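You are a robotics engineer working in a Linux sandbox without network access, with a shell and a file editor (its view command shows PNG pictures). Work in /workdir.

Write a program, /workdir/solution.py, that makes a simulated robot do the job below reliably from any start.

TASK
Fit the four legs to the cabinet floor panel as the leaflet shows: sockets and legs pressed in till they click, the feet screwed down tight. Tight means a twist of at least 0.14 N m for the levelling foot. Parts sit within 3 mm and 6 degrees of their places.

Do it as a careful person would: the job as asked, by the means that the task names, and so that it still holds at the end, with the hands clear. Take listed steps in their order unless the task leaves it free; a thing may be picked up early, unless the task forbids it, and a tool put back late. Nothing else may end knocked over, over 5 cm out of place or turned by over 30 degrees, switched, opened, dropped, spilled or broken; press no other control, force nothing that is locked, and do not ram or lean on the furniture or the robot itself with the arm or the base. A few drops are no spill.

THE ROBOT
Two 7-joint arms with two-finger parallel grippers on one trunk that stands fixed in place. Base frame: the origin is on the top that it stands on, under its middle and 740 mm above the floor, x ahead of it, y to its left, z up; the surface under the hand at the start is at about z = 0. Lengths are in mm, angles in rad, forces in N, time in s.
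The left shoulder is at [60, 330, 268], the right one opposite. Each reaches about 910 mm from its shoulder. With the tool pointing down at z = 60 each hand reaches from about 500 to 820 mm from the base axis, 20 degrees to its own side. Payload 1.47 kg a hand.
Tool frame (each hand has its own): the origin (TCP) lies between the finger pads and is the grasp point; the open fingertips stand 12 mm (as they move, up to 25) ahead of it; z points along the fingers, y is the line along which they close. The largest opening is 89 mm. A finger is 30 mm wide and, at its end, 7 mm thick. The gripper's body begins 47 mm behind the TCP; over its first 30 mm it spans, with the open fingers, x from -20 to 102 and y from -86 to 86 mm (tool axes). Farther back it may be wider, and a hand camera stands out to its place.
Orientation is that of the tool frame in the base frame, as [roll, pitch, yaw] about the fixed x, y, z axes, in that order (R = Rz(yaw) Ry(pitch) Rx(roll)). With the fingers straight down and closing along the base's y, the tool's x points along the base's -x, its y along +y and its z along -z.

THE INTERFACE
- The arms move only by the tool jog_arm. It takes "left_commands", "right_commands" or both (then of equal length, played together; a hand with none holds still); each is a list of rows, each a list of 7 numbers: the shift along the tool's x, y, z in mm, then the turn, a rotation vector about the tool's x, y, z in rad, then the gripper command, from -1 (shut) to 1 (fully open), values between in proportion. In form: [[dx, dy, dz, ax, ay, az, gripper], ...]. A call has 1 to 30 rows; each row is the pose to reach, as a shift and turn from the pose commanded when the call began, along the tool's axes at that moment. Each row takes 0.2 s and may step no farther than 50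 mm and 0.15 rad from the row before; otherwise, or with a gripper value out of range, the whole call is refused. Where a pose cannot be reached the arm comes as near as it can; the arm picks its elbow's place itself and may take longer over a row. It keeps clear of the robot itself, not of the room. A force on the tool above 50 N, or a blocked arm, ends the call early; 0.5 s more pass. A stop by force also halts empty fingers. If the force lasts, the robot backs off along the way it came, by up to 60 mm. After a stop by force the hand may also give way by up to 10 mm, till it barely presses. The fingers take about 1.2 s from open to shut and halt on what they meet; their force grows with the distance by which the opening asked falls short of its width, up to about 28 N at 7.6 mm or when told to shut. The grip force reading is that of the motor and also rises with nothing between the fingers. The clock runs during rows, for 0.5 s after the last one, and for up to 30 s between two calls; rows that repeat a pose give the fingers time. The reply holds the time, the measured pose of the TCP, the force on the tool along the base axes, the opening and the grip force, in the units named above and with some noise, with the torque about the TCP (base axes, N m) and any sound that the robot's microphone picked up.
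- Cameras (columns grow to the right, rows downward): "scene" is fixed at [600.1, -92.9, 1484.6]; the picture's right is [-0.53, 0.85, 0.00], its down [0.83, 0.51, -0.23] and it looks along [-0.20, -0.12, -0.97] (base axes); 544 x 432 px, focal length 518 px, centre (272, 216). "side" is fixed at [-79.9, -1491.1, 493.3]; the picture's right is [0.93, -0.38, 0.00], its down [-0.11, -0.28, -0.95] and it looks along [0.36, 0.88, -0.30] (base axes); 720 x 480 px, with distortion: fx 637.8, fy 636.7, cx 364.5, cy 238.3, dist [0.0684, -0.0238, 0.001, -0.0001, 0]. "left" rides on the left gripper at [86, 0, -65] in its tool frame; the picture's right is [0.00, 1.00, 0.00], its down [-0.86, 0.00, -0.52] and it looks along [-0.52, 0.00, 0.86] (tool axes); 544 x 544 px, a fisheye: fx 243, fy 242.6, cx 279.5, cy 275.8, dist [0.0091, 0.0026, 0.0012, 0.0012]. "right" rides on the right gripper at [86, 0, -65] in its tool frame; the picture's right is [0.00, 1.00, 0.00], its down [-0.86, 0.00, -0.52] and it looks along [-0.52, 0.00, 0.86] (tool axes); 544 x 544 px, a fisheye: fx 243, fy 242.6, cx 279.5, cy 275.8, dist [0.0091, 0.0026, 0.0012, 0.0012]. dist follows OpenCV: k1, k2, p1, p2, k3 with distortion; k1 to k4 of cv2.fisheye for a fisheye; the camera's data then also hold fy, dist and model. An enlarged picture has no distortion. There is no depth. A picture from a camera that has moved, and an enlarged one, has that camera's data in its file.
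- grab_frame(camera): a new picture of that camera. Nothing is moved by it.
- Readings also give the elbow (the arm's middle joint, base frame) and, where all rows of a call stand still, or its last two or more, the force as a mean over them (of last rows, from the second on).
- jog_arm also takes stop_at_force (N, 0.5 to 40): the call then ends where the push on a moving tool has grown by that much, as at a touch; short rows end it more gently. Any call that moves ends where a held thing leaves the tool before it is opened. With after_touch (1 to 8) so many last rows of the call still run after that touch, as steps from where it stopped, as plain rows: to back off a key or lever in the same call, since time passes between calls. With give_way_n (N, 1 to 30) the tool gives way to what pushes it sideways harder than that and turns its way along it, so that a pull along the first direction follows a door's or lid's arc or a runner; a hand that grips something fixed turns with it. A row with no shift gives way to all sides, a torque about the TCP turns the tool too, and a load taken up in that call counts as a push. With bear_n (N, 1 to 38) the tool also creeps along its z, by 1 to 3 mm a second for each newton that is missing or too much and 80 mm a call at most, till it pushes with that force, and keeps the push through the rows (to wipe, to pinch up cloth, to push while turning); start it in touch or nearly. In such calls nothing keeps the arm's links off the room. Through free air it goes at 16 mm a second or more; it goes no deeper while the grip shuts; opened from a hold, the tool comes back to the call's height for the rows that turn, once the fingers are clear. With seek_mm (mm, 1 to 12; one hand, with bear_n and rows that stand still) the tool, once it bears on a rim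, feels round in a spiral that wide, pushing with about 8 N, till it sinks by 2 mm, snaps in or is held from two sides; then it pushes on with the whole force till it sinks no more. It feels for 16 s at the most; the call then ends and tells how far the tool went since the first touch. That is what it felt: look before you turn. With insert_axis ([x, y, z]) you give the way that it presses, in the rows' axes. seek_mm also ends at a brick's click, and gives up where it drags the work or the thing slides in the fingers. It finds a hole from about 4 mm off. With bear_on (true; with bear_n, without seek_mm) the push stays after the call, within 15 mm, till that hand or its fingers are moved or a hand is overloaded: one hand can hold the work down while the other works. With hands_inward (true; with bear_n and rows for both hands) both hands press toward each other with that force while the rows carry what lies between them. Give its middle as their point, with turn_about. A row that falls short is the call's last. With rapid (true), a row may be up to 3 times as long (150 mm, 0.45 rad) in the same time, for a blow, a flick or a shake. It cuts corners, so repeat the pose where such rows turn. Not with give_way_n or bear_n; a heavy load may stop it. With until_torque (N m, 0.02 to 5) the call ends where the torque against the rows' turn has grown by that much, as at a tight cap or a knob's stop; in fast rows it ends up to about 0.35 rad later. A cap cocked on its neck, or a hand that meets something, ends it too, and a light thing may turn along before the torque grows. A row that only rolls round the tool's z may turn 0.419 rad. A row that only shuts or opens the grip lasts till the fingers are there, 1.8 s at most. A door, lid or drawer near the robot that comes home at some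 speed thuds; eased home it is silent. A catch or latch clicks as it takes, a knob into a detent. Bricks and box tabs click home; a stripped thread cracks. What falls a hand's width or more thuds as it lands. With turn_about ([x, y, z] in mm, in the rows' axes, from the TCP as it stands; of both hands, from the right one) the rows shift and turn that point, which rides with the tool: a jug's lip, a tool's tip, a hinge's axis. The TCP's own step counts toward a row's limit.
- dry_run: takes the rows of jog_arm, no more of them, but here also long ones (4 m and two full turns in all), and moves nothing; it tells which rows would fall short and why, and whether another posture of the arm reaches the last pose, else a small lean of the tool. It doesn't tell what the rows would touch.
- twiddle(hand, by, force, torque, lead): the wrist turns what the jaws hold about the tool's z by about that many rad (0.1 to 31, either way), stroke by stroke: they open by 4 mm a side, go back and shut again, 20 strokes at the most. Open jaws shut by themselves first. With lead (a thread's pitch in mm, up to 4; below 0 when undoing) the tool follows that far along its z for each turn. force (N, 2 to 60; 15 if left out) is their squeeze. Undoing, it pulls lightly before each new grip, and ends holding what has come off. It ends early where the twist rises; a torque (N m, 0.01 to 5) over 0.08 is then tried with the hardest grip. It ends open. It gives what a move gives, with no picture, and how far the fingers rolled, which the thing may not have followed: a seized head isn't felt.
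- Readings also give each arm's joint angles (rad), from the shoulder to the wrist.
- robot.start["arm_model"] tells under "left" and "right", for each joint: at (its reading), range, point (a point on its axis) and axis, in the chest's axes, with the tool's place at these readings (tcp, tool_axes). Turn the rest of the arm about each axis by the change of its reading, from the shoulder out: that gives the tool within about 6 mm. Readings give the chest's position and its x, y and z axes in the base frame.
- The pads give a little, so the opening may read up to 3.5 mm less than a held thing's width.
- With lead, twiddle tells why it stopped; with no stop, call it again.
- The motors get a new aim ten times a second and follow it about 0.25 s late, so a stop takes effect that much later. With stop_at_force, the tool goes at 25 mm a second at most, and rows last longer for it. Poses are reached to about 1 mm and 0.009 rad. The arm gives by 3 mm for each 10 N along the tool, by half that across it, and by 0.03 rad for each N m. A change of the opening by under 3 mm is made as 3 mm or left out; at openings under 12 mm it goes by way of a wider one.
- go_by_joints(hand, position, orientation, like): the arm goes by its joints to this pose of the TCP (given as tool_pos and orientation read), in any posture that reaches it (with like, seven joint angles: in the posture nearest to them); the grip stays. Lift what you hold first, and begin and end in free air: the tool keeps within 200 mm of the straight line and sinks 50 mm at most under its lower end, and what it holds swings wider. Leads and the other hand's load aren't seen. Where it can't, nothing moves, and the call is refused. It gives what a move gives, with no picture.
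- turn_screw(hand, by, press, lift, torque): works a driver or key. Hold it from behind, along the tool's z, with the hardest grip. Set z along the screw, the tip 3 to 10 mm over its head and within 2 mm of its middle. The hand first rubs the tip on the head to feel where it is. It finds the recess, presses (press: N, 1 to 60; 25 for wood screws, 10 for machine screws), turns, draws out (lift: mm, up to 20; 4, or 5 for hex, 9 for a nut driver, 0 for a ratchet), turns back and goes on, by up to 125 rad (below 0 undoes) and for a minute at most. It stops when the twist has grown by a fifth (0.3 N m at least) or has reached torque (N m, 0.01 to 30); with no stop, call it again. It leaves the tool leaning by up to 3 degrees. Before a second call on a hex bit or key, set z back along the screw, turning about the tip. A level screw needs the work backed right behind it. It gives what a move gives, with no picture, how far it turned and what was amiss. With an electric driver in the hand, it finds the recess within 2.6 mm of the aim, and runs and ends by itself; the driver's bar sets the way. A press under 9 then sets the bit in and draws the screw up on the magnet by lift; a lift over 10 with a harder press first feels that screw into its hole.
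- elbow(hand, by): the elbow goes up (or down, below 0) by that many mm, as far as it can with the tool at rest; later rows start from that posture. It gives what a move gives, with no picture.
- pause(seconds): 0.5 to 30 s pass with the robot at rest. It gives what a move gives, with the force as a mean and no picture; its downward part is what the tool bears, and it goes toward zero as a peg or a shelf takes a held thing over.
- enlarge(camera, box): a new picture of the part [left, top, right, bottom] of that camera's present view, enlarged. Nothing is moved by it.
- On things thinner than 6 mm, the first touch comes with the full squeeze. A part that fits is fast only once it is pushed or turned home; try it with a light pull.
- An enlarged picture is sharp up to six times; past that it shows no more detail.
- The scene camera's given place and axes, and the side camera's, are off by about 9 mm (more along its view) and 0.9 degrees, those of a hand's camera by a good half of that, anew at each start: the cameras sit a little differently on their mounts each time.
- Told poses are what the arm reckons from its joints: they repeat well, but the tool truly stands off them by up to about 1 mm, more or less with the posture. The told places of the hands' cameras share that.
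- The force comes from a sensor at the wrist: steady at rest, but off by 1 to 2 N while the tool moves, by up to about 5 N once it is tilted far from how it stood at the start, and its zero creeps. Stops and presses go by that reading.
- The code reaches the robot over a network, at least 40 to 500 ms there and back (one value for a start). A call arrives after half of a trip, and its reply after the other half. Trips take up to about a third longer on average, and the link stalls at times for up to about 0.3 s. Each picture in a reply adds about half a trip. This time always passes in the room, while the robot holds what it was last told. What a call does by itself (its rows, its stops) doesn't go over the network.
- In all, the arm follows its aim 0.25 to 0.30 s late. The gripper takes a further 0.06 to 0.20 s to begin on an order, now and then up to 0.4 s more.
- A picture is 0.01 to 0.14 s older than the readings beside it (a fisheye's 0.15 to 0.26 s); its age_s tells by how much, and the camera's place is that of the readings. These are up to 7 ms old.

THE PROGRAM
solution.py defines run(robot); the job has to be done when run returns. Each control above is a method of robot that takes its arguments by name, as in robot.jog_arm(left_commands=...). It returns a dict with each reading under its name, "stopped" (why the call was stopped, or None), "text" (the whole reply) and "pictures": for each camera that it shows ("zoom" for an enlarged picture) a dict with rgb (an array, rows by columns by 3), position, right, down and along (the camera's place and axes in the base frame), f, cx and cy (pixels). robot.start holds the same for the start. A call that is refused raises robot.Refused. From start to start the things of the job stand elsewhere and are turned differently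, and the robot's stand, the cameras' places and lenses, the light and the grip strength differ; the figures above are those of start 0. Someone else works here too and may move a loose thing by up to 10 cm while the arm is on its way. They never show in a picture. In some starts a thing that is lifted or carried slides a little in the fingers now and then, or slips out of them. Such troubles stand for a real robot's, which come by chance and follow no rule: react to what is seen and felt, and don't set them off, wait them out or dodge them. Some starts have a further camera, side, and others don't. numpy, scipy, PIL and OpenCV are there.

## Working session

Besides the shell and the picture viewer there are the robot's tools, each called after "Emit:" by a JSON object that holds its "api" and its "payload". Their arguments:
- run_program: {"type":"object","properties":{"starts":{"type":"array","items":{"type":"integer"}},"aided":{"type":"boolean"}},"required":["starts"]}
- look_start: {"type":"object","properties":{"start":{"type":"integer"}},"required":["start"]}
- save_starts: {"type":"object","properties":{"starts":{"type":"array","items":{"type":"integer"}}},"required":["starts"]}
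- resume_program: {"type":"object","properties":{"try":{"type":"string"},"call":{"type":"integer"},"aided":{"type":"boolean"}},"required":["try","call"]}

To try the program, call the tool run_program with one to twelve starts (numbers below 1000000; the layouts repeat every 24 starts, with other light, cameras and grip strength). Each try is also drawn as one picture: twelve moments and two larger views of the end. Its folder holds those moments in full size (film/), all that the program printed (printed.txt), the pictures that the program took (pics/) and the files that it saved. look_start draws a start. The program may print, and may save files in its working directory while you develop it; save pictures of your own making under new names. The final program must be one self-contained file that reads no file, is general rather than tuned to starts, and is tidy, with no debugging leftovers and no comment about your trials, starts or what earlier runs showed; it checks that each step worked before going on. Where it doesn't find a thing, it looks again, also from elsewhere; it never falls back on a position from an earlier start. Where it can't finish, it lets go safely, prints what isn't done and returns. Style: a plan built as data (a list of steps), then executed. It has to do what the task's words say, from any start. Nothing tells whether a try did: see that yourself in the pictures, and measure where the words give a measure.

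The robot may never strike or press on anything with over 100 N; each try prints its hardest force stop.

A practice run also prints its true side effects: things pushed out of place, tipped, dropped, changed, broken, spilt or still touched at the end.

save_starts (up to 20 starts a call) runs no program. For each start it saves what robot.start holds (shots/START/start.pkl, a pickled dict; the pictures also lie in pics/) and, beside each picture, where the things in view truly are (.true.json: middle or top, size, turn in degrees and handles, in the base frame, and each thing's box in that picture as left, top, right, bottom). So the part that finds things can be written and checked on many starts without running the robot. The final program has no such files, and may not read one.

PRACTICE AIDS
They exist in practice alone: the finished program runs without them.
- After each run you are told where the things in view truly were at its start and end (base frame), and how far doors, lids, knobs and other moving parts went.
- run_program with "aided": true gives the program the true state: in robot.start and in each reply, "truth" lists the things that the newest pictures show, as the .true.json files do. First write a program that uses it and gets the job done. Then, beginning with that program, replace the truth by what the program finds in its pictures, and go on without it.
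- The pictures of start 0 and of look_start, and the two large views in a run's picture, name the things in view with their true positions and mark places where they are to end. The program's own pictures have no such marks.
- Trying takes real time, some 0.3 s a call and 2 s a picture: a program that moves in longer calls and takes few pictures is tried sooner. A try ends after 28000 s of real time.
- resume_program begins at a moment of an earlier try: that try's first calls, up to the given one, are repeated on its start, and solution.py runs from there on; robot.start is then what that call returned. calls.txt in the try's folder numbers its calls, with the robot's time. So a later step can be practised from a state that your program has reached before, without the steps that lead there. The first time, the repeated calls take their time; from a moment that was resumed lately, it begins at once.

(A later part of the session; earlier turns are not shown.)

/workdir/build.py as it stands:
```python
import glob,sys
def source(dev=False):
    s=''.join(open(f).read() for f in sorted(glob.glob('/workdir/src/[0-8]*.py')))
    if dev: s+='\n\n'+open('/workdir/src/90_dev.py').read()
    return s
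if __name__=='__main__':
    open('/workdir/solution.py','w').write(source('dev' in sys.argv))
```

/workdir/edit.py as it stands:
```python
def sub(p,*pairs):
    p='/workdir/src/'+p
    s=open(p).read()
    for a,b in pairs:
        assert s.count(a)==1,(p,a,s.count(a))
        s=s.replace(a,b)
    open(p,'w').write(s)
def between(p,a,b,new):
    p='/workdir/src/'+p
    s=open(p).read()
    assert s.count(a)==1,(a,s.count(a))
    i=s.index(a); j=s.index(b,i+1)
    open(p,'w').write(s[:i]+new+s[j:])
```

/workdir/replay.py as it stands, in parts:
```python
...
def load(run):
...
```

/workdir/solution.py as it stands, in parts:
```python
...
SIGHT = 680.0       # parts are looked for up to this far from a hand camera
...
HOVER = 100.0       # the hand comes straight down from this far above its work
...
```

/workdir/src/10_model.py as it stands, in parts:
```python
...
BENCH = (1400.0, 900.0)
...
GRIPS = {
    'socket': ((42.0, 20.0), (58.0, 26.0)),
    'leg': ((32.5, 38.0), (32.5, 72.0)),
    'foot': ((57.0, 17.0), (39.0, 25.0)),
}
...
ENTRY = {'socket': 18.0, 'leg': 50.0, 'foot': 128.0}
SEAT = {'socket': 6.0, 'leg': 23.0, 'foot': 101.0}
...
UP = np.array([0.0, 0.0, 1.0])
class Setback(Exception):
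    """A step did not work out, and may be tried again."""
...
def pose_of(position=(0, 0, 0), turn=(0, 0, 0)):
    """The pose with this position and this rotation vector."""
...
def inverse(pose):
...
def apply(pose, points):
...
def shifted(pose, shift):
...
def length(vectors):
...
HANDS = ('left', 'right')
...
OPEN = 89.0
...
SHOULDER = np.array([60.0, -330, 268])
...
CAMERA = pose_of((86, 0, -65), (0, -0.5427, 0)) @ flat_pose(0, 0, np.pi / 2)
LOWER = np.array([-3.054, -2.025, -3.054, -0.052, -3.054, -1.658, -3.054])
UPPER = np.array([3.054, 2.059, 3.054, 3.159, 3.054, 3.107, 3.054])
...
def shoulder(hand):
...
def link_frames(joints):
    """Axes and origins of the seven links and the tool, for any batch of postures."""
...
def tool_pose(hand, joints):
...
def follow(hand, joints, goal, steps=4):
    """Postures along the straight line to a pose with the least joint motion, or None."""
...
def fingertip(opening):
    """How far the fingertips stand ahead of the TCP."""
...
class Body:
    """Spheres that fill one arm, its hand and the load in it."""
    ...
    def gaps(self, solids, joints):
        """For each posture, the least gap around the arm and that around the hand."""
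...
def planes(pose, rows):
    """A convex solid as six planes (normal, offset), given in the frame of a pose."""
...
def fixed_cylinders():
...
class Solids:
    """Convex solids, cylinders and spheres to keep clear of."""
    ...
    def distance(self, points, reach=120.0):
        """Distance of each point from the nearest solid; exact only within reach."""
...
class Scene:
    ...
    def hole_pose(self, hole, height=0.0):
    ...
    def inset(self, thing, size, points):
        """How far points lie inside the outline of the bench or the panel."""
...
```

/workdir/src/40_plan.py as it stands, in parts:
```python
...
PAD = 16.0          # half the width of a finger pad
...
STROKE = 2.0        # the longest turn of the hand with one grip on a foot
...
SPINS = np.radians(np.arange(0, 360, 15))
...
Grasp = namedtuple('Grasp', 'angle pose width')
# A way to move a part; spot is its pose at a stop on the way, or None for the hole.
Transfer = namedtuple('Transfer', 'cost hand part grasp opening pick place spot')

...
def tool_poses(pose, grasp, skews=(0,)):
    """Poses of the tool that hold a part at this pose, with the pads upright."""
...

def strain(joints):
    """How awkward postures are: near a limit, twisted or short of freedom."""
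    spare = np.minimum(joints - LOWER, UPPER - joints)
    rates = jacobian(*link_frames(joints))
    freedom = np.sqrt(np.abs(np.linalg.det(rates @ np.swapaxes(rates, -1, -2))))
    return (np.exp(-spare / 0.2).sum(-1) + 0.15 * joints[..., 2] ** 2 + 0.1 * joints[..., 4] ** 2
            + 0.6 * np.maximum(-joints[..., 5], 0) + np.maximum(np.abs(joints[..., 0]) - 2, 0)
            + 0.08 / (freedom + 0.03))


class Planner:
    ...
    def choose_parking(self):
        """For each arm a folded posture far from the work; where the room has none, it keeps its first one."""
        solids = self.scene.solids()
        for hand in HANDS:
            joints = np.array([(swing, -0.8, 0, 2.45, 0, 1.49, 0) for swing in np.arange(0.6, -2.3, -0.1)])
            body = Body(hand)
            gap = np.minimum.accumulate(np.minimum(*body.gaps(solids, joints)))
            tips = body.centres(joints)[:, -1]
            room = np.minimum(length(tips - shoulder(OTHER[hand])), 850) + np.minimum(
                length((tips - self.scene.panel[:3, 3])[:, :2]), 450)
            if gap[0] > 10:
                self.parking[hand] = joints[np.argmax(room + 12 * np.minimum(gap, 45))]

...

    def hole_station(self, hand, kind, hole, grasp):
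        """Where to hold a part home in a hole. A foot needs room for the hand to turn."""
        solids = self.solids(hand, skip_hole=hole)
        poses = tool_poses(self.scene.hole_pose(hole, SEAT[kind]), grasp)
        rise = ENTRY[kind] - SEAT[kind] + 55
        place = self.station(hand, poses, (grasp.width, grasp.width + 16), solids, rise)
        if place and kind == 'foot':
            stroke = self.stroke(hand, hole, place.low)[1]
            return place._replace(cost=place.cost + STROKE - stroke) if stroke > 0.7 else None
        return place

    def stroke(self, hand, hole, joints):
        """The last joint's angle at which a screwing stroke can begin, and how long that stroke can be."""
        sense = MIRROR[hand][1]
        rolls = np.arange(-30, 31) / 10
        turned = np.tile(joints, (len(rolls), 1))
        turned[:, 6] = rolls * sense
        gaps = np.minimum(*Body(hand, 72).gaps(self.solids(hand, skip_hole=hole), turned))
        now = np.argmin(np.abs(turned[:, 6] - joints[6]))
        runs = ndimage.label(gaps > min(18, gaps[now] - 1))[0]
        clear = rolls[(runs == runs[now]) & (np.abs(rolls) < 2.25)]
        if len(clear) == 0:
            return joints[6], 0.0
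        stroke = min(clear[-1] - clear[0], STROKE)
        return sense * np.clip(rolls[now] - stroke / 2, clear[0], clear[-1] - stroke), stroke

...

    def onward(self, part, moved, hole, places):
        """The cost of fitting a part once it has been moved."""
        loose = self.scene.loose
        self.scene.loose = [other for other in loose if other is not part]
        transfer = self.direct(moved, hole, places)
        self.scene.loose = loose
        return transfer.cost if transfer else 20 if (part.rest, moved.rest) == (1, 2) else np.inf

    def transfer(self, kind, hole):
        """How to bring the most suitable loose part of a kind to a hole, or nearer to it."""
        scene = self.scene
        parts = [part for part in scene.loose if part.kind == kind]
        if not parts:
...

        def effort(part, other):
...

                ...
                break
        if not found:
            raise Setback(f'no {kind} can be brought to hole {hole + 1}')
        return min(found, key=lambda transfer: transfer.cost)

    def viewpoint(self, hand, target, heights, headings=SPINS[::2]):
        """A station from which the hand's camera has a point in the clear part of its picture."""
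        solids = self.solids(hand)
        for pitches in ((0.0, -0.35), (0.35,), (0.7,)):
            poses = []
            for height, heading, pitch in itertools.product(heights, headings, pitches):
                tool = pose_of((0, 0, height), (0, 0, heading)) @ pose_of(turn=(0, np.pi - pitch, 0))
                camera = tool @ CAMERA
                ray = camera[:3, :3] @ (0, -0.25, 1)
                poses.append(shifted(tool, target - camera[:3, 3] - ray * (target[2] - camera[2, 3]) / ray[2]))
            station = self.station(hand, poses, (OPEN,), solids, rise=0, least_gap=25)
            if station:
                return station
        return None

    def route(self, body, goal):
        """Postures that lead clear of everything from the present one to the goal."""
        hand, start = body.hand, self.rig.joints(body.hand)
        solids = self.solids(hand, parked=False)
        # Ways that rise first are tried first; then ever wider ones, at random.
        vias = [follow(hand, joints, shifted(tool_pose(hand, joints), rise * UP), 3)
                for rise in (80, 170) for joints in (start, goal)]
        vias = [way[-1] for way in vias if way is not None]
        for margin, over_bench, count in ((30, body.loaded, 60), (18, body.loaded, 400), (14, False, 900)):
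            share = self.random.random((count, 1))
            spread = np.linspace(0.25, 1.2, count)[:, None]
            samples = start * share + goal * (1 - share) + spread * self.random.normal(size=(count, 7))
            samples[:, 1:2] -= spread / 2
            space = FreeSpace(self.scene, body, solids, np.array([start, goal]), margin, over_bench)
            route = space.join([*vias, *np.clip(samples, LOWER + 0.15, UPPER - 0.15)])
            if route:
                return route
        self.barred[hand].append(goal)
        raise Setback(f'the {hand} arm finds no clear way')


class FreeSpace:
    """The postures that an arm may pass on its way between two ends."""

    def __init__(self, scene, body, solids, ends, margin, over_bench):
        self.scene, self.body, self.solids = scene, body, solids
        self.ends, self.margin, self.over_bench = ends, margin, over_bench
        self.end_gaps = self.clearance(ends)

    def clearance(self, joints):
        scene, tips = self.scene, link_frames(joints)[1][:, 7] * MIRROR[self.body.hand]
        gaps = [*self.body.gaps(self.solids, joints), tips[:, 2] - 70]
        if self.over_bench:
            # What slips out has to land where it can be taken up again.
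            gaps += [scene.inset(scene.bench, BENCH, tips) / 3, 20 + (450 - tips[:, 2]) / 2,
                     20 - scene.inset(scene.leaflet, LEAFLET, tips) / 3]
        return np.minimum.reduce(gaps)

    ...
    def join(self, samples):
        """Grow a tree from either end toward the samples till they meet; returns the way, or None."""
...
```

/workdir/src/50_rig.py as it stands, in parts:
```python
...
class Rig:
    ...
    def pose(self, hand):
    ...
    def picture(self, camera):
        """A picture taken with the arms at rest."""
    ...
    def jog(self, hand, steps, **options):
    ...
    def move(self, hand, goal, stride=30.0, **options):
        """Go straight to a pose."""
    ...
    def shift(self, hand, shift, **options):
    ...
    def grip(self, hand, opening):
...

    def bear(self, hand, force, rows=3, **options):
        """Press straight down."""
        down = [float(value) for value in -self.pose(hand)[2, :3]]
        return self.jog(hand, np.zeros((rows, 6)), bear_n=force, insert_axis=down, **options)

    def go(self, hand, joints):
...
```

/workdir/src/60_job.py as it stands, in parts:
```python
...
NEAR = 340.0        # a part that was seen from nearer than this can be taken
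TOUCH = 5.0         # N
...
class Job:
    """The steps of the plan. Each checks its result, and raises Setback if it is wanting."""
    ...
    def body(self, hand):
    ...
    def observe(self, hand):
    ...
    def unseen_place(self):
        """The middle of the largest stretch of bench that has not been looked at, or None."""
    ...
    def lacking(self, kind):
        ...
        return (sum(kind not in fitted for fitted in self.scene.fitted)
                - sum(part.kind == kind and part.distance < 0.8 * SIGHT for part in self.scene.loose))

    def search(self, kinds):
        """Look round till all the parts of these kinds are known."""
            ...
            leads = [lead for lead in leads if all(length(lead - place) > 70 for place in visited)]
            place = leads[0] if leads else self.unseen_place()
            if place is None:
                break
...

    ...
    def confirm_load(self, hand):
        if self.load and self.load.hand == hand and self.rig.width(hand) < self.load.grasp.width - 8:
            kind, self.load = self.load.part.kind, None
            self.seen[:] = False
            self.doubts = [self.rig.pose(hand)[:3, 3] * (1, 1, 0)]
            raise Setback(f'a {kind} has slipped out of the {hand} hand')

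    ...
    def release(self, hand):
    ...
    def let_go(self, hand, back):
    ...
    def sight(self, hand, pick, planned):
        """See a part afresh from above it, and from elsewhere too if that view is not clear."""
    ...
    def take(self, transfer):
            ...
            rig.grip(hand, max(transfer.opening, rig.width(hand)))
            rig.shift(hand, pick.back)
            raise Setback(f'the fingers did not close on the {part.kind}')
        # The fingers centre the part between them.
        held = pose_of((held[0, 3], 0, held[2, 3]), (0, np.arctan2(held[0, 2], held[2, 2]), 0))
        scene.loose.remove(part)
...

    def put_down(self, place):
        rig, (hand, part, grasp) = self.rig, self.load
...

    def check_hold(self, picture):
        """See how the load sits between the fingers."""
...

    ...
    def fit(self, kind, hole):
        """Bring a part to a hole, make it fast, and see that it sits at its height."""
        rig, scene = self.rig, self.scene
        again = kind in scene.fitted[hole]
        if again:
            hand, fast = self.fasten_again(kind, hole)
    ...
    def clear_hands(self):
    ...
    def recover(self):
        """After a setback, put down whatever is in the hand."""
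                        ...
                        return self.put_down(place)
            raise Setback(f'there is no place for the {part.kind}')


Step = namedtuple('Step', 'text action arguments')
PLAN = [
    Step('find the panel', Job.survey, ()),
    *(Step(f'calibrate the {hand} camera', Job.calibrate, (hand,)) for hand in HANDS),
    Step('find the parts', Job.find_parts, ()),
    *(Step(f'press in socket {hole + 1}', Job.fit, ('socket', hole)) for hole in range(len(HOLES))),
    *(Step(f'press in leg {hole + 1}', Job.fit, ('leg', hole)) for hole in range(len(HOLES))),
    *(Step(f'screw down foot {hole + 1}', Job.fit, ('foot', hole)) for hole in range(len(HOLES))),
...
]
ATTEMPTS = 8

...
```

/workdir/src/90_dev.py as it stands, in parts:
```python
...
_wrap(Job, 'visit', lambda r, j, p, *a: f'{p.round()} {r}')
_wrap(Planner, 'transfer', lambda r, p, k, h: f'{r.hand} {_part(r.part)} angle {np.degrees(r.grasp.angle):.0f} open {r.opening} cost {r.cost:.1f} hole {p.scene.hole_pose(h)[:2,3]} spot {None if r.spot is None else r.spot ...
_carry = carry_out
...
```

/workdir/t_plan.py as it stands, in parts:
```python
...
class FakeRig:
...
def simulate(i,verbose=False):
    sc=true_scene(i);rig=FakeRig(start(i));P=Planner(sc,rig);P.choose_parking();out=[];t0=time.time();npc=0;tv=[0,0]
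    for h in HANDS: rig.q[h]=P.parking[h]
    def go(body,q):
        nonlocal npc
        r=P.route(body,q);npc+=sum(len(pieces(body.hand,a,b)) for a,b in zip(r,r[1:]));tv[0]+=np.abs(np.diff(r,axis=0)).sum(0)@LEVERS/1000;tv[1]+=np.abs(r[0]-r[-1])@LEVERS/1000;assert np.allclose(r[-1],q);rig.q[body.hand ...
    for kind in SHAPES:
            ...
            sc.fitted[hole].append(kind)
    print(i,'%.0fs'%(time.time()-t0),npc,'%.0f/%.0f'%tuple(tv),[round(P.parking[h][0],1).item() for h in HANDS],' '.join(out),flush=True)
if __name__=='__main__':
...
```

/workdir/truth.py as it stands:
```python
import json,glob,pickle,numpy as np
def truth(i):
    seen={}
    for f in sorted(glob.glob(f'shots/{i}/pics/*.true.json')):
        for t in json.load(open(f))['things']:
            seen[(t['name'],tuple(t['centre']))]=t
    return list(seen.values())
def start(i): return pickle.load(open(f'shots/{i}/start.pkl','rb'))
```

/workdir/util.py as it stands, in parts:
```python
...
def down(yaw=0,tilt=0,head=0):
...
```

```bash
cd /workdir; cat src/20_vision.py
```

```text
# ------------------------------------------------------------------ pictures

RED, BLUE = 0, 2
WOOD_TINT = 0.33    # log(red / blue) of the bench top over that of white
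GLARE = 0.2         # pixels by which bright areas spread into dark ones
CELL = 10.0
GRID = np.stack(np.meshgrid(np.arange(-700, 1400, CELL), np.arange(-1300, 1300, CELL), indexing='ij'), -1)
Outline = namedtuple('Outline', 'points normals channels')


def at_height(xy, height):
    return np.concatenate([xy, np.full(xy.shape[:-1] + (1,), height)], -1)


def disc(radius):
    return cv2.getStructuringElement(cv2.MORPH_ELLIPSE, (2 * radius + 1,) * 2)


def fill(mask, polygons, value=1):
    for polygon in polygons:
        cv2.fillConvexPoly(mask, np.round(np.clip(polygon, -4e3, 4e3) * 8).astype(np.int32), value, shift=3)
    return mask


class View:
    """A picture with its camera, and the pixels in which the robot is not in the way."""

    def __init__(self, camera, picture, robot_spheres, mount=np.zeros(6)):
        self.camera = camera
        axes = np.array([picture['right'], picture['down'], picture['along']], float).T
        self.told = pose_of(picture['position'], Rotation.from_matrix(axes).as_rotvec())
        self.focal = np.array([picture['f'], picture.get('fy', picture['f'])])
        self.centre = np.array([picture['cx'], picture['cy']])
        self.fisheye = picture['dist'] if picture.get('model') == 'fisheye' else None
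        self.rgb = cv2.GaussianBlur(np.asarray(picture['rgb'], np.float32), (0, 0), 0.8)
        self.size = self.rgb.shape[:2]
        self.robot_spheres = robot_spheres
        self.mount(mount)
        self.sort_colours()

    def mount(self, error):
        """Correct the told pose by the camera's mounting error, and mask the robot."""
        self.pose = self.told @ pose_of(error[:3], error[3:])
        self.to_camera = inverse(self.pose)
        clear = np.ones(self.size, np.uint8)
        if self.fisheye is not None:
            clear[:] = 0
            cv2.circle(clear, (self.size[1] // 2, self.size[0] // 2), self.size[0] // 2 - 9, 1, -1)
        centres, radii = apply(self.to_camera, self.robot_spheres[:, :3]), self.robot_spheres[:, 3]
        distance = length(centres)
        radii = radii + 1.5 + 0.015 * distance
        shown = (distance > 1.2 * radii) & (centres[:, 2] > -0.3 * distance)
        centres, radii, distance = centres[shown], radii[shown], distance[shown]
        side = np.cross(centres, (0.6, 0.8, 0))
        side /= length(side)[:, None]
        ahead = centres / distance[:, None]
        turn = np.arange(12)[:, None, None] * np.pi / 6
        rims = ahead + np.tan(np.arcsin(radii / distance))[:, None] * (
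            np.cos(turn) * side + np.sin(turn) * np.cross(ahead, side))
        fill(clear, self.image_of(rims).swapaxes(0, 1)[(rims[..., 2] > -0.7).all(0)], 0)
        self.clear = clear > 0

    def sort_colours(self):
        """Find the camera's colour cast, and with it the wood and the white."""
        smooth = cv2.blur(self.rgb, (3, 3))
        self.grey = smooth.mean(2)
        tint = np.log((smooth[..., RED] + 2) / (smooth[..., BLUE] + 2))
        counts, edges = np.histogram(tint[(self.grey > 60) & (self.grey < 245)], np.arange(-0.2, 0.8, 0.01))
        counts = np.sqrt(ndimage.gaussian_filter1d(counts.astype(float), 3))
        apart = round(WOOD_TINT * 100)
        cast = edges[np.argmax(counts[:50] + counts[apart:apart + 50])]
        self.tint = tint - cast
        self.wood = (self.tint > WOOD_TINT / 2) & (self.tint < 0.75) & (self.grey > 25)
        wood = self.wood & self.clear
        self.level = np.median(self.grey[wood]) if wood.sum() > 2000 else 0.8 * np.percentile(self.grey, 80)
        self.wood &= self.grey > 0.3 * self.level
        self.white = (self.tint < WOOD_TINT / 2) & (self.grey > 0.7 * self.level)

    def bend(self, angle):
        return angle * np.polyval([*self.fisheye[::-1], 1], angle * angle)

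    def image_of(self, points):
        """Pixels of points that are given in the camera's frame."""
        if self.fisheye is None:
            scale = 1 / np.maximum(points[..., 2], 1e-3)
        else:
            out = np.hypot(points[..., 0], points[..., 1]) + 1e-9
            scale = self.bend(np.arctan2(out, points[..., 2])) / out
        return points[..., :2] * scale[..., None] * self.focal + self.centre

    def project(self, points):
        return self.image_of(apply(self.to_camera, points))

    def ground(self, pixels, height):
        """Where the rays through pixels of a hand camera meet a level plane."""
        flat = (np.asarray(pixels, float) - self.centre) / self.focal
        bent = angle = length(flat)[..., None] + 1e-9
        for _ in range(4):
            angle = angle * bent / self.bend(angle)
        rays = np.concatenate([flat * np.sin(angle) / bent, np.cos(angle)], -1) @ self.pose[:3, :3].T
        return self.pose[:3, 3] + rays * (height - self.pose[2, 3]) / np.minimum(rays[..., 2:], -1e-3)

    def sample(self, mask, pixels):
        """A mask's values at pixels; zero outside the picture."""
        column, row = np.moveaxis(np.round(np.clip(pixels, -1, 9999)).astype(int), -1, 0)
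        inside = (column >= 0) & (column < self.size[1]) & (row >= 0) & (row < self.size[0])
        return mask[row * inside, column * inside] * inside

    def hull(self, corners):
        """The image of a convex solid, as a mask."""
        share = np.linspace(0, 1, 9)[:, None, None, None]
        points = apply(self.to_camera, corners[:, None] * share + corners * (1 - share)).reshape(-1, 3)
        pixels = self.image_of(points[points[:, 2] > 0]).astype(np.float32)
        return fill(np.zeros(self.size, np.uint8), [cv2.convexHull(pixels)[:, 0]] if len(pixels) else []) > 0

    def hide(self, mask):
        self.clear = self.clear & ~mask

    def edges(self, pixels, outline, span):
        """For each pixel, the way along its normal to a bright-to-dark edge, and whether there is one."""
        ways = np.arange(-span - 1, span + 1.01, 0.5)
        probes = (pixels[:, None] + ways[:, None] * outline.normals[:, None]).astype(np.float32)
        rows = np.arange(len(pixels))
        values = cv2.remap(self.rgb, probes, None, cv2.INTER_LINEAR)[rows, :, outline.channels]
        fall = values[:, :-2] - values[:, 2:]
        weight = 1 - 0.4 * (ways[1:-1] / span) ** 2
        # The panel's own edge is the one that begins in its white top.
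        white = values[:, np.maximum(np.arange(fall.shape[1]) - 2, 0)] / (values.max(1, keepdims=True) + 1)
        weight = weight * np.where(outline.channels[:, None] == BLUE, white ** 3, 1)
        best = np.argmax((fall * weight)[:, 2:-2], 1) + 2
        best += np.argmax([fall[rows, best + k] for k in (-1, 0, 1)], 0) - 1
        before, peak, after = (fall[rows, best + k] for k in (-1, 0, 1))
        way = ways[best + 1] - GLARE + 0.25 * (after - before) / np.maximum(2 * peak - before - after, 1e-3)
        found = (peak >= np.maximum(before, after)) & (peak > 2 + 0.03 * values[rows, best])
        return way, found & self.sample(self.clear, pixels + way[:, None] * outline.normals)


# ------------------------------------------------- outlines and their fitting

@lru_cache(maxsize=None)
def rims_of(shape):
    turn = np.arange(32) * np.pi / 16
    return np.array([[(radius * np.cos(a), radius * np.sin(a), z) for z in (low, high) for a in turn]
                     for low, high, radius in shape])


def silhouette(view, shape, relative):
    """Convex polygons that make up a part's image; relative is its pose in the camera."""
    pixels = view.image_of(apply(relative, rims_of(shape))).astype(np.float32)
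    return [cv2.convexHull(rims)[:, 0] for rims in pixels]


def part_outline(view, shape, relative):
    """Points of a part that lie on the border of its image."""
    rims = rims_of(shape)
    pixels = view.image_of(apply(relative, rims))
    hulls = []
    for points, image in zip(rims, pixels):
        order = cv2.convexHull(image.astype(np.float32), returnPoints=False)[:, 0]
        sides = image[np.roll(order, -1)] - image[order]
        inward = sides[:, ::-1] * (-1, 1) / (length(sides)[:, None] + 1e-9)
        spans = points[np.roll(order, -1)] - points[order]
        counts = np.ceil(length(spans) / 4.5).astype(int)
        which = np.repeat(np.arange(len(order)), counts)
        share = np.concatenate([(np.arange(count) + 0.5) / count for count in counts])
        hulls.append((points[order][which] + share[:, None] * spans[which], inward[which],
                      image[order][which] + share[:, None] * sides[which], inward, (inward * image[order]).sum(1)))
    points, normals = [], []
    for hull in hulls:
        outer = np.ones(len(hull[0]), bool)
        for other in hulls:
            if other is not hull:
                outer &= (hull[2] @ other[3].T - other[4]).min(1) < -0.2
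        points.append(hull[0][outer])
        normals.append(hull[1][outer])
    points = np.concatenate(points)
    return Outline(points, np.concatenate(normals), np.full(len(points), RED))


def panel_outline(view, scene, relative):
    """The panel's edges, its empty holes and the borders of the parts fitted to it."""
    half = np.array(PANEL[:2]) / 2
    points, along = [], []
    for axis, side in itertools.product((0, 1), (1, -1)):
        for way in np.arange(4 - half[1 - axis], half[1 - axis] - 3, 6):
            points.append(np.append(np.roll((side * half[axis], way), axis), PANEL[2]))
            along.append(np.append(np.roll((side, 0), axis), 0))
    ring = np.array([(np.cos(a), np.sin(a), 0) for a in np.arange(24) * np.pi / 12])
    outlines = []
    for hole, place in enumerate(HOLES):
        if scene.fitted[hole]:
            foot = pose_of((*place[:2], 0))
            stack = part_outline(view, scene.stack(hole), relative @ foot)
            outlines.append(stack._replace(points=apply(foot, stack.points)))
        else:
            points += list(place + HOLE_RADIUS * ring)
            along += list(-ring)
    points, outward = np.array(points), np.array(along)
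    pixels = view.image_of(apply(relative, points))
    tangents = view.image_of(apply(relative, points + np.cross(UP, outward))) - pixels
    normals = tangents[:, ::-1] * (-1, 1) / (length(tangents)[:, None] + 1e-9)
    outlines.append(Outline(points, normals, np.full(len(points), BLUE)))
    return Outline(*(np.concatenate(column) for column in zip(*outlines)))


def match_edges(view, outline, relative, span):
    """Outline points with the edge found for each, and the number of points in plain view."""
    pixels = view.image_of(apply(relative, outline.points))
    shown = view.sample(view.clear, pixels)
    outline, pixels = Outline(*(column[shown] for column in outline)), pixels[shown]
    if not shown.any():
        return outline.points, outline.normals, np.zeros(0), 0
    way, found = view.edges(pixels, outline, span)
    targets = (pixels * outline.normals).sum(1) + way
    return outline.points[found], outline.normals[found], targets[found], shown.sum()


def fit_edges(views, outline_of, relative_of, spread, spans):
    """Fit a model to the edges in views.

    relative_of(view, values) is the model's pose in a camera; the values start
    at zero and may stray by spread. Returns them, the share of the visible
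    outline that then lies on an edge, and the number of such points.
    """
    spread = np.asarray(spread, float)
    values = np.zeros(len(spread))
    for span in spans:
        matches = []
        for view in views:
            relative = relative_of(view, values)
            matches.append(match_edges(view, outline_of(view, relative), relative, span))

        def misses(trial):
            return np.concatenate([
                (view.image_of(apply(relative_of(view, trial), points)) * normals).sum(1) - targets
                for view, (points, normals, targets, _) in zip(views, matches)])

        miss = misses(values)
        slopes = np.array([misses(values + step) - miss for step in np.diag(spread * 1e-3)]).T * 1e3
        change = np.zeros(len(spread))
        for scale in np.geomspace(span / 2, max(span / 8, 0.5), 6):
            weights = 1 / (1 + ((miss + slopes @ change) / scale) ** 2) ** 2 / 2
            change = -np.linalg.solve((slopes.T * weights) @ slopes + np.eye(len(spread)),
                                      (slopes.T * weights) @ miss + values / spread)
        values = values + change * spread
    hits = np.exp(-(misses(values) / 0.9) ** 2).sum()
    return values, hits / max(sum(match[3] for match in matches), 1), hits


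# ----------------------------------------------- the bench, leaflet and panel

def overhead(views, colour, height):
    """For each cell of the grid: how many views show the colour there, and how many another."""
    having, lacking = np.zeros((2,) + GRID.shape[:2], np.float32)
    for view in views:
        points = at_height(GRID, height)
        pixels = view.project(points)
        steep = length(GRID - view.pose[:2, 3]) < 2.6 * (view.pose[2, 3] - height)
        shown, has = view.sample(view.clear, pixels) & steep, view.sample(getattr(view, colour), pixels)
        having += shown & has
        lacking += shown & ~has
    return having, lacking


def box(x, y, width, depth):
    """A rectangle with soft edges."""
    return np.clip(np.minimum(width / 2 - np.abs(x), depth / 2 - np.abs(y)) / CELL + 0.5, 0, 1)


def best_place(layers, reach, yaws, allowed=True):
    """The score and level pose at which patterns, as functions of x and y, best match their maps."""
    offsets = np.arange(-reach, reach + 1, CELL)
    dx, dy = np.meshgrid(offsets, offsets, indexing='ij')

    def match(yaw):
        x, y = dx * np.cos(yaw) + dy * np.sin(yaw), dy * np.cos(yaw) - dx * np.sin(yaw)
        score = sum(cv2.filter2D(layer.astype(np.float32), -1, pattern(x, y).astype(np.float32),
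                                 borderType=cv2.BORDER_CONSTANT) for layer, pattern in layers)
        score = np.where(allowed, score, -np.inf)
        return score.max(), yaw, tuple(GRID.reshape(-1, 2)[np.argmax(score)])

    yaw = max(map(match, yaws))[1]
    score, yaw, xy = max(map(match, yaw + np.radians([-2, -1, 0, 1, 2])))
    return score, flat_pose(*xy, yaw)


def find_bench(views):
    wood, other = overhead(views, 'wood', 0)
    share = (wood - other) / (wood + other + 0.5)
    inside = np.where(wood > 0, np.maximum(share, 0), 0.3 * share)
    return best_place([(inside, lambda x, y: box(x, y, *BENCH)),
                       (-share, lambda x, y: box(x, y, BENCH[0] + 200, BENCH[1] + 200) - box(x, y, *BENCH))],
                      950, np.radians(np.arange(0, 180, 4)), length(GRID) < 800)[1]


def find_panel(views, allowed):
    """The likeliest place of a white rectangle of the panel's size."""
    white, other = overhead(views, 'white', PANEL[2])
    share = (white - other) / (white + other + 0.5)
    width, depth = PANEL[:2]
    return best_place([(share, lambda x, y: 3 * box(x, y, width, depth) - 2 * box(x, y, width + 60, depth + 60))],
                      300, np.radians(np.arange(0, 180, 4)), allowed)[1]


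def find_leaflet(views, scene):
    """The leaflet hides the wood under it and stands by the wall; returns it and the bench facing that wall."""
    wood, other = overhead(views, 'wood', 0)
    points = at_height(GRID, 0)
    free = (scene.inset(scene.bench, BENCH, points) > 10) & (scene.inset(scene.panel, PANEL, points) < -10)
    hidden = free * (other - 3 * wood) / (other + 3 * wood + 0.3)
    width, depth = LEAFLET[:2]
    options = []
    for half_turn in (0, np.pi):
        bench = scene.bench @ flat_pose(0, 0, half_turn)
        from_wall = BENCH[1] / 2 - apply(inverse(bench), points)[..., 1]
        score, leaflet = best_place(
            [(hidden, lambda x, y: 2 * box(x, y + depth / 4, width, depth / 2)
              - box(x, y + depth / 4 + 20, width + 80, depth / 2 + 40))],
            300, yaw_of(bench) + np.radians(np.arange(-20, 21, 4)), (from_wall > 50) & (from_wall < 300))
        options.append((score, leaflet, bench))
    return max(options, key=lambda option: option[0])[1:]


def refine_panel(view, scene, panel, spans):
    """The panel's pose from its edges in one view, with the support for it."""
    values, support, hits = fit_edges(
        [view], lambda view, relative: panel_outline(view, scene, relative),
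        lambda view, values: view.to_camera @ panel @ flat_pose(*values), (10, 10, 0.05), spans)
    return panel @ flat_pose(*values), support, hits


def refine_hold(view, shape, held):
    """A part's pose in the hand from its edges, with the support for it. It can slide and pivot between the pads."""
    tool = view.to_camera @ view.told @ inverse(CAMERA)

    def moved(values):
        return pose_of(values[:3] + 10 * UP, (0, values[3], 0)) @ shifted(held, -10 * UP)

    values, support, hits = fit_edges(
        [view], lambda view, relative: part_outline(view, shape, relative),
        lambda view, values: tool @ moved(values), (2, 0.7, 2, 0.05), (16, 9, 4, 2))
    return moved(values), support, hits


def seat_error(view, scene, hole):
    """How far the topmost part in a hole stands over its seat, with the support for it."""
    shape = scene.stack(hole)[-2:]
    values, support, _ = fit_edges(
        [view], lambda view, relative: part_outline(view, shape, relative),
        lambda view, values: view.to_camera @ scene.hole_pose(hole, values[0]), (5,), (12, 6, 3, 2))
    return values[0], support


def calibrate(views, scene):
    """One hand camera's mounting error and the panel's pose, from several views of it."""
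    values, support, hits = fit_edges(
        views, lambda view, relative: panel_outline(view, scene, relative),
        lambda view, values: inverse(view.told @ pose_of(values[:3], values[3:6]))
        @ scene.panel @ flat_pose(*values[6:]),
        (6, 6, 10, 0.01, 0.01, 0.01, 15, 15, 0.05), (14, 9, 5, 3, 2, 2))
    return values[:6], scene.panel @ flat_pose(*values[6:]), support, hits
```

```bash
cd /workdir; export OMP_NUM_THREADS=1 OPENBLAS_NUM_THREADS=1; cp -r src src_ctx4; python3 - <<'E'
from edit import *
between('40_plan.py',"    def hole_station(","    def stroke(",'''    def hole_station(self, hand, kind, hole, grasp):
        """Where to hold a part home in a hole. A foot needs room for the hand to turn."""
        solids = self.solids(hand, skip_hole=hole)
        poses = tool_poses(self.scene.hole_pose(hole, SEAT[kind]), grasp)
        openings, rise = (grasp.width, grasp.width + 16), ENTRY[kind] - SEAT[kind] + 55
        place = self.station(hand, poses, openings, solids, rise)
        if not place or kind != 'foot':
            return place
        sectors = (self.station(hand, sector, openings, solids, rise) for sector in np.array_split(poses, 4))
        options = []
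        for place in filter(None, itertools.chain([place], sectors)):
            stroke = self.stroke(hand, hole, place.low)[1]
            if stroke > 0.55:
                options.append(place._replace(cost=place.cost + STROKE - stroke))
            if stroke > 0.8 * STROKE:
                break
        return min(options, key=lambda option: option.cost, default=None)

''')
sub('40_plan.py',("gaps > min(18, gaps[now] - 1)","gaps > min(13, gaps[now] - 1)"),
("# A way to move a part; spot is its pose at a stop on the way, or None for the hole.\n",
 "# A way to move a part; spot is its pose at a stop on the way, or None for the hole. With no grasp, it is rolled.\n"),
("""        if not found:
            raise Setback(f'no {kind} can""","""        found = found or [transfer for transfer in map(self.by_rolling, parts) if transfer]
        if not found:
            raise Setback(f'no {kind} can"""),
("    def onward(self",'''    def by_rolling(self, part):
        """A way to lay the edges of the fingers on a lying leg that is too far off to be gripped, or None."""
        if part.kind != 'leg' or part.standing:
            return None
        width, along = GRIPS['leg'][0]
        point = apply(part.pose, along * UP)
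        hand = min(HANDS, key=lambda hand: length(point - shoulder(hand)))
        outward = point - shoulder(hand)
        heading = np.arctan2(outward[1], outward[0])
        for overhang in (35, 25, 15, 8):
            poses = [pose_of(point, (0, 0, heading + skew)) @ pose_of(turn=(0, np.pi - tilt, 0))
                     @ pose_of((-PAD - width / 2, 0, overhang - fingertip(width)), (0, 0, np.pi))
                     for tilt in np.radians([58, 62, 66, 70]) for skew in (-0.1, 0, 0.1)]
            pick = self.station(hand, poses, (width,), self.solids(hand, skip_part=part))
            if pick:
                return Transfer(pick.cost, hand, part, None, width, pick, None, None)
        return None

    def onward(self'''))
between('40_plan.py',"    def viewpoint(","class FreeSpace",'''    def viewpoint(self, hand, target, heights, headings=SPINS[::2]):
        """A station from which the hand's camera has a point in the clear part of its picture."""
        solids = self.solids(hand)
        mast = Solids([planes(np.eye(4), [(0, 0, 1, -1e3)])], fixed_cylinders(), np.zeros((0, 4)))
        for berth, pitches in itertools.product((40, 0), ((0.0, -0.35), (0.35,), (0.7,))):
            poses = []
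            for height, heading, pitch in itertools.product(heights, headings, pitches):
                tool = pose_of((0, 0, height), (0, 0, heading)) @ pose_of(turn=(0, np.pi - pitch, 0))
                camera = tool @ CAMERA
                ray = camera[:3, :3] @ (0, -0.25, 1)
                eye = target - ray * (target[2] - camera[2, 3]) / ray[2]
                if mast.distance(np.linspace(eye, target + 25 * ray, 12)).min() > berth:
                    poses.append(shifted(tool, eye - camera[:3, 3]))
            station = self.station(hand, poses, (OPEN,), solids, rise=0, least_gap=25)
            if station:
                return station
        return None

    def route(self, body, goal):
        """Postures that lead clear of everything from the present one to the goal."""
        hand, ends = body.hand, np.array([self.rig.joints(body.hand), goal])
        solids = self.solids(hand, parked=False)
        # Ways that rise or fold the arm first are tried first; then ever wider ones, at random.
        vias = [follow(hand, joints, shifted(tool_pose(hand, joints), rise * UP), 3)
                for rise in (80, 170) for joints in ends]
        vias = [way[-1] for way in vias if way is not None]
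        vias += [folded(np.arctan2(y, x), joints[6])
                 for joints, (x, y, _) in zip(ends, link_frames(ends)[1][:, 7] - SHOULDER)]
        for margin, over_bench, ceiling, count in (
                (30, body.loaded, 450, 60), (18, body.loaded, 450 if body.loaded else 600, 400), (14, False, 1200, 900)):
            share = self.random.random((count, 1))
            spread = np.linspace(0.25, 1.2, count)[:, None]
            samples = ends[0] * share + ends[1] * (1 - share) + spread * self.random.normal(size=(count, 7))
            samples[:, 1:2] -= spread / 2
            space = FreeSpace(self.scene, body, solids, ends, margin, over_bench, ceiling)
            route = space.join([*vias, *np.clip(samples, LOWER + 0.15, UPPER - 0.15)])
            if route:
                return route
        self.barred[hand].append(goal)
        raise Setback(f'the {hand} arm finds no clear way')


''')
sub('40_plan.py',("ends, margin, over_bench):\n        self.scene","ends, margin, over_bench, ceiling):\n        self.scene"),
("self.ends, self.margin, self.over_bench = ends, margin, over_bench","self.ends, self.margin, self.over_bench, self.ceiling = ends, margin, over_bench, ceiling"),
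("tips[:, 2] - 70]","tips[:, 2] - 70, 30 + (self.ceiling - tips[:, 2]) / 2]"),
("""scene.inset(scene.bench, BENCH, tips) / 3, 20 + (450 - tips[:, 2]) / 2,
                     20 - scene""","""scene.inset(scene.bench, BENCH, tips) / 3, 20 - scene"""),
("np.array([(swing, -0.8, 0, 2.45, 0, 1.49, 0) for swing","np.array([folded(swing) for swing"),
("def strain(joints):",'''def folded(swing, last_joint=0.0):
    """A posture with the hand drawn in and pointing down."""
    return np.array([swing, -0.8, 0, 2.45, 0, 1.49, last_joint])


def strain(joints):'''))
E
python3 - <<'E'
import re
s=open('/workdir/t_plan.py').read()
s=s.replace("r=P.route(body,q);","r=P.route(body,q);zs=max(link_frames(np.linspace(a,b,9))[1][:,7,2].max() for a,b in zip(r,r[1:]));zmax.append(int(zs));")
s=s.replace("tv=[0,0]","tv=[0,0];zmax=[]")
s=s.replace("print(i,'%.0fs'","print(i,sorted(zmax)[-3:],'%.0fs'")
s=s.replace("for _ in range(4):\n                t=time.time();T=P.transfer(kind,hole);h=T.hand\n","""for _ in range(8):
                t=time.time();T=P.transfer(kind,hole);h=T.hand
                if T.grasp is None:
                    ov=fingertip(33)-apply(inverse(T.pick.pose),apply(T.part.pose,38*UP))[2]; out.append(f'ROLL{ov:.0f}'); go(Body(h),T.pick.high)
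                    d=(shoulder(h)-T.part.middle)*(1,1,0); T.part.pose=shifted(T.part.pose,d/length(d)*ov*.8); continue
""")
open('/workdir/t_plan.py','w').write(s)
E
python3 -c "
from build import source
exec(source())
print(tool_pose('right',folded(0.3)).round(1))"
(timeout 560 python3 t_plan.py 22 0 1 2 3 4 5 6 7 8 9 10 > p1.txt 2>&1 &) ; timeout 560 python3 t_plan.py 15 11 12 13 14 16 17 18 19 20 21 23 > p2.txt 2>&1; sleep 10; cat p1.txt p2.txt
```

```text
[[ 1.000e+00  3.000e-01  0.000e+00  2.992e+02]
 [ 3.000e-01 -1.000e+00  0.000e+00 -2.560e+02]
 [ 0.000e+00 -0.000e+00 -1.000e+00  3.133e+02]
 [ 0.000e+00  0.000e+00  0.000e+00  1.000e+00]]
22 [374, 402, 561] 13s 76 79/68 [-0.8, 0.6] sL-45(3.4) sR-15(1.6) sL45(2.3) sL0(1.0) lL-120*(3.0) lL-105*(3.4) lL-45(1.1) lR-60(1.6) lR-45(1.2) ROLL25 ROLL35 lR135*(3.8) lR-45(1.2) fL0(1.1) fL0(0.7) fR0(1.0) fL0(0.7)
0 [313, 315, 318] 3s 45 46/43 [-0.5, -1.5] sR0(1.2) sR0(1.0) sR0(1.2) sR-30(1.8) lR-45(2.0) lR-45(1.0) lR-60(1.2) lR-45(1.7) fR0(0.7) fL0(0.7) fL0(0.6) fR0(1.8)
1 [313, 313, 315] 3s 56 59/54 [-1.8, -0.5] sL0(1.2) sL0(1.0) sL-15(1.6) sR15(1.6) lL-45(1.2) lL-45(1.3) lL-60(3.2) lL-45(1.0) fL0(1.0) fL0(0.7) fL0(2.0) fR0(0.9)
2 [313, 313, 315] 4s 43 51/48 [-1.9, -0.5] sR0(1.0) sL0(1.2) sL-30(1.7) sR-15(1.6) lR-45(1.1) lL-105*(2.9) lL-45(1.1) lL-45(1.1) lL-60(1.6) fL0(0.6) fL0(0.7) fL0(1.5) fL0(1.0)
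3 [313, 313, 320] 4s 46 51/50 [-0.5, -1.4] sR0(1.1) sR-15(1.7) sR0(1.1) sR-30(1.8) lR-45(2.2) lL-45(1.1) lR-60(2.0) lR-45(1.2) fR0(0.6) fL0(0.8) fL0(0.8) fR0(0.9)
4 [338, 339, 348] 4s 49 58/55 [-1.1, -0.5] sL0(1.1) sL0(1.0) sL-15(1.5) sR-30(2.1) lL-45(1.2) lL-45(1.0) lR-30(1.5) lL-45(1.5) fL0(0.6) fL0(1.1) fL0(1.6) fL0(0.7)
5 [337, 342, 373] 4s 56 66/63 [-0.8, -0.5] sL-15(1.6) sR15(1.5) sR-15(1.4) sL-15(1.5) lL-45(1.1) lR-45(1.2) lL-60(2.3) lR-45(1.2) fR0(0.6) fL0(0.7) fL0(1.0) fR0(1.0)
6 [313, 313, 313] 4s 51 51/49 [-2.0, -0.5] sL-15(1.4) sL0(1.1) sL-30(1.8) sR-15(1.3) lL-45(1.2) lL-45(1.1) lL-45(1.2) lL75(2.8) fL0(1.0) fL0(0.9) fL0(2.0) fL0(1.3)
7 [313, 313, 370] 4s 51 61/58 [-1.6, -0.5] sL0(1.1) sL0(1.2) sL-30(2.0) sR-15(1.5) lR75(2.3) lL135*(4.6) lR-45(1.6) lL-45(1.2) lL-45(1.2) fL0(0.6) fL0(0.7) fL0(1.0) fL0(0.9)
8 [347, 357, 367] 3s 61 58/54 [-1.5, -0.5] sL0(1.2) sL0(1.1) sL-15(1.6) sR0(1.3) lL-45(1.2) lL-60(1.6) lL-45(1.1) lL-45(3.0) fL0(0.7) fL0(0.7) fL0(3.0) fL0(3.3)
9 [313, 313, 319] 4s 39 45/45 [-0.5, -1.5] sR0(1.1) sR0(1.0) sR0(1.1) sR-30(1.9) lR-45(1.1) lL-45(1.4) lR-45(1.3) lR-60(1.6) fR0(0.7) fR0(0.7) fR0(1.6) fR0(1.6)
10 [313, 317, 328] 5s 49 62/62 [-1.5, -0.5] sR-15(1.4) sL0(1.1) sL-30(1.8) sR-15(1.4) lL-45(1.3) lL-105*(3.3) lL-45(1.4) lL-45(1.0) lR-60(1.8) fL0(0.8) fL0(0.7) fL0(1.4) fL0(1.2)
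15 [337, 345, 419] 7s 70 78/76 [0.0, -1.7] sL0(1.0) sL-45(2.3) sR0(1.4) sR0(1.0) lL-45(1.4) lR-60(1.7) lR-45(1.1) lR105*(2.5) lR-45(1.2) fL0(0.9) fR0(4.1) fR0(1.2) fR45*(2.0) fR0(0.7)
11 [362, 405, 447] 6s 55 70/67 [-0.7, -0.5] sR0(1.3) sL0(1.1) sR15(1.5) sL-15(1.6) lR-45(1.2) lL-60(2.9) lL-60(1.6) lL-60(1.6) fR0(0.8) fL0(1.3) fL0(3.5) fR0(1.4)
12 [313, 316, 351] 6s 53 63/63 [0.2, -1.3] sR-15(1.4) sR0(1.1) sL-15(1.5) sR0(1.0) lR75(2.4) lL-45(1.5) lL-45(1.2) lR-45(1.2) fR0(0.6) fL0(0.9) fL-30*(2.3) fR0(1.3) fR15*(1.7) fR0(0.6)
13 [335, 339, 347] 6s 68 78/74 [-1.7, 0.1] sL30(1.8) sL0(1.1) sR30(2.0) sR0(1.1) lL-45(1.2) lL-45(1.2) lR-45(1.5) lL-60(1.5) fL15*(1.6) fL0(0.6) fL0(0.8) fL0(1.4) fR-15*(1.5) fL0(0.8)
14 [340, 343, 349] 4s 58 64/63 [-0.7, -0.5] sR0(1.1) sL0(1.1) sL-30(1.9) sL-15(1.4) lR-45(1.2) lL-45(1.1) lL-45(1.3) lR-30(1.7) fL0(0.7) fL0(1.4) fR0(1.2) fL0(1.0)
16 [313, 313, 323] 3s 41 47/45 [-0.5, -1.4] sR0(1.2) sR0(0.9) sR0(1.1) sR-15(1.6) lR-60(1.4) lL-45(1.2) lR-45(1.2) lR-45(1.2) fR0(0.7) fL0(0.7) fL0(0.6) fR0(1.2)
17 [313, 328, 357] 4s 40 46/43 [-0.8, -0.5] sR-15(1.3) sL-15(1.4) sL-15(1.7) sL-30(1.7) lR-45(1.1) lL75(2.5) lL-45(1.4) lL-45(1.3) fL0(0.6) fL0(0.8) fL0(1.3) fL0(1.1)
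18 [320, 325, 333] 4s 46 53/53 [-0.7, -0.5] sR0(1.0) sL0(1.3) sR15(1.4) sR-15(1.5) lR-45(1.1) lL-60(1.7) lL-45(1.1) lL-105*(2.8) lL-45(1.1) fR0(0.7) fL0(0.9) fL0(3.4) fL0(0.7)
19 [330, 335, 418] 4s 47 62/62 [-0.9, -0.5] sR0(1.2) sL-15(1.4) sL-30(2.1) sL-30(1.7) lR-45(1.2) lL-45(1.4) lL-30(1.6) lL-60(1.4) fR0(0.7) fL0(0.7) fL0(1.3) fR0(2.7)
20 [313, 313, 314] 3s 48 53/52 [-1.5, 0.1] sR-30(1.9) sL-15(1.4) sL0(0.9) sL0(1.1) lR-45(1.3) lR-30(1.3) lL-60(1.4) lL-45(1.0) fL0(1.5) fL0(0.8) fL0(0.6) fL0(0.7)
21 [318, 320, 337] 3s 47 54/53 [-0.5, -1.5] sR0(1.2) sR0(0.9) sL0(1.4) sR-15(1.6) lR-45(1.3) lR-60(1.3) lL-30(2.0) lR-45(1.2) fR0(0.7) fL0(0.7) fL0(0.6) fR0(1.5)
23 [313, 313, 313] 4s 41 47/43 [-0.5, -1.7] sR0(1.1) sR0(1.0) sR-15(1.3) sR-15(1.5) lR-45(1.3) lR-45(1.2) lR90(3.1) lR-60(1.6) fR0(0.7) fL0(0.7) fL0(0.8) fR0(1.9)
```

```bash
cd /workdir; export OMP_NUM_THREADS=1 OPENBLAS_NUM_THREADS=1; python3 - <<'E'
from edit import *
sub('50_rig.py',('''    def bear(self, hand, force, rows=3, **options):
        """Press straight down."""
        down = [float(value) for value in -self.pose(hand)[2, :3]]
        return self.jog(hand, np.zeros((rows, 6)), bear_n=force, insert_axis=down, **options)
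''','''    def bear(self, hand, force, rows=3, shift=(0, 0, 0), **options):
        """Press straight down, at rest or while shifting."""
        axes = self.pose(hand)[:3, :3]
        steps = np.outer(np.arange(1, rows + 1) / rows, (*(shift @ axes), 0, 0, 0))
        return self.jog(hand, steps, bear_n=force, insert_axis=(-axes[2]).tolist(), **options)
'''))
sub('60_job.py',
("""            kind, self.load = self.load.part.kind, None
            self.seen[:] = False
""","""            kind = self.load.part.kind
            self.release(hand)
            self.seen[:] = False
"""),
("""sum(part.kind == kind and part.distance < 0.8 * SIGHT for part in self.scene.loose))""",
 """sum(part.kind == kind and part.distance < 0.8 * SIGHT and part.failures < 2
                      for part in self.scene.loose))"""),
("""            place = leads[0] if leads else self.unseen_place()
""","""            last = self.rig.pose(min(HANDS, key=self.is_parked))[:3, 3]
            place = min(leads, key=lambda lead: length(lead - last)) if leads else self.unseen_place()
"""),
("""            rig.shift(hand, pick.back)
            raise Setback(f'the fingers did not close""","""            rig.shift(hand, pick.back)
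            rig.grip(hand, OPEN)
            self.observe(hand)
            raise Setback(f'the fingers did not close"""),
("    def put_down(self, place):",'''    def roll_closer(self, transfer):
        """Lay the edges of the fingers on a leg, and roll it toward the arm under them."""
        rig, hand, planned, pick = self.rig, transfer.hand, transfer.part, transfer.pick
        part = self.sight(hand, pick, planned)
        if length(part.pose[:3, 3] - planned.pose[:3, 3]) > 15:
            return
        goal = shifted(pick.pose, part.middle - planned.middle)
        overhang = fingertip(transfer.opening) - apply(inverse(goal) @ part.pose, GRIPS['leg'][0][1] * UP)[2]
        fingers = goal[:3, 2]
        rig.openings[hand] = transfer.opening
        rig.move(hand, shifted(goal, 0.3 * pick.back), stride=10)
        if rig.move(hand, shifted(goal, -6 * UP), stride=3, stop_at_force=TOUCH - 2)['stopped']:
            way = -(fingers + fingers * (1, 1, 0) / length(fingers[:2])) * overhang
            rig.bear(hand, TOUCH - 1, rows=20, shift=way)
        self.let_go(hand, pick.back)
        part.distance = 1.2 * NEAR
        rig.grip(hand, OPEN)
        self.observe(hand)

    def put_down(self, place):'''),
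("""            for _ in range(4):
                self.search([kind])
                transfer = self.planner.transfer(kind, hole)
                self.take(transfer)
                if transfer.spot is None:
                    break
                self.put_down(transfer.place)
            else:
                raise Setback(f'no {kind} has come to lie handy')
""","""            transfer = self.fetch(kind, hole)
"""),
("    def check_hold(self, picture):",'''    def fetch(self, kind, hole):
        """Get a part into a hand that can fit it, moving it about first where need be."""
        for _ in range(7):
            self.search([kind])
            transfer = self.planner.transfer(kind, hole)
            if transfer.grasp is None:
                self.roll_closer(transfer)
                continue
            self.take(transfer)
            if transfer.spot is None:
                return transfer
            self.put_down(transfer.place)
        raise Setback(f'no {kind} has come to lie handy')

    def check_hold(self, picture):'''),
("""            raise Setback(f'there is no place for the {part.kind}')
""","""            raise Setback(f'there is no place for the {part.kind}')

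    def give_up(self):
        \"\"\"Lower what is still in the hand till it touches, let go of it, and take the hands away.\"\"\"
        if self.load:
            hand = self.load.hand
            self.rig.shift(hand, -self.rig.pose(hand)[2, 3] * UP, stop_at_force=TOUCH)
            self.let_go(hand, HOVER * UP)
        self.clear_hands()
"""),
)
s=open('/workdir/src/60_job.py').read()
i=s.index('ATTEMPTS = 8')
s=s[:i]+'''STAND_DOWN = [Step('put down the load', Job.recover, ()), Step('let go', Job.give_up, ())]
ATTEMPTS = 10


def carry_out(job, step):
    """Try a step till it works; tells whether it did."""
    for _ in range(ATTEMPTS):
        try:
            step.action(job, *step.arguments)
            return True
        except (Setback, ValueError, cv2.error) as setback:
            print(f'{step.text}: {setback}')
    return False


def run(robot):
    job = Job(robot)
    for number, step in enumerate(PLAN):
        if not carry_out(job, step):
            for last_step in STAND_DOWN:
                carry_out(job, last_step)
            print('Not done:', '; '.join(step.text for step in PLAN[number:]))
            return
        print('Done:', step.text)
'''
open('/workdir/src/60_job.py','w').write(s)
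sub('60_job.py',("""        rig, scene = self.rig, self.scene
        again = kind in""","""        rig, scene = self.rig, self.scene
        self.recover()
        again = kind in"""))
sub('90_dev.py',("angle {np.degrees(r.grasp.angle):.0f}","angle {np.degrees(r.grasp.angle) if r.grasp else 999:.0f}"))
E
python3 build.py dev; python3 -c "import solution"; python3 -m pyflakes solution.py 2>&1 | head
```

```text
python3.13: No module named pyflakes
```

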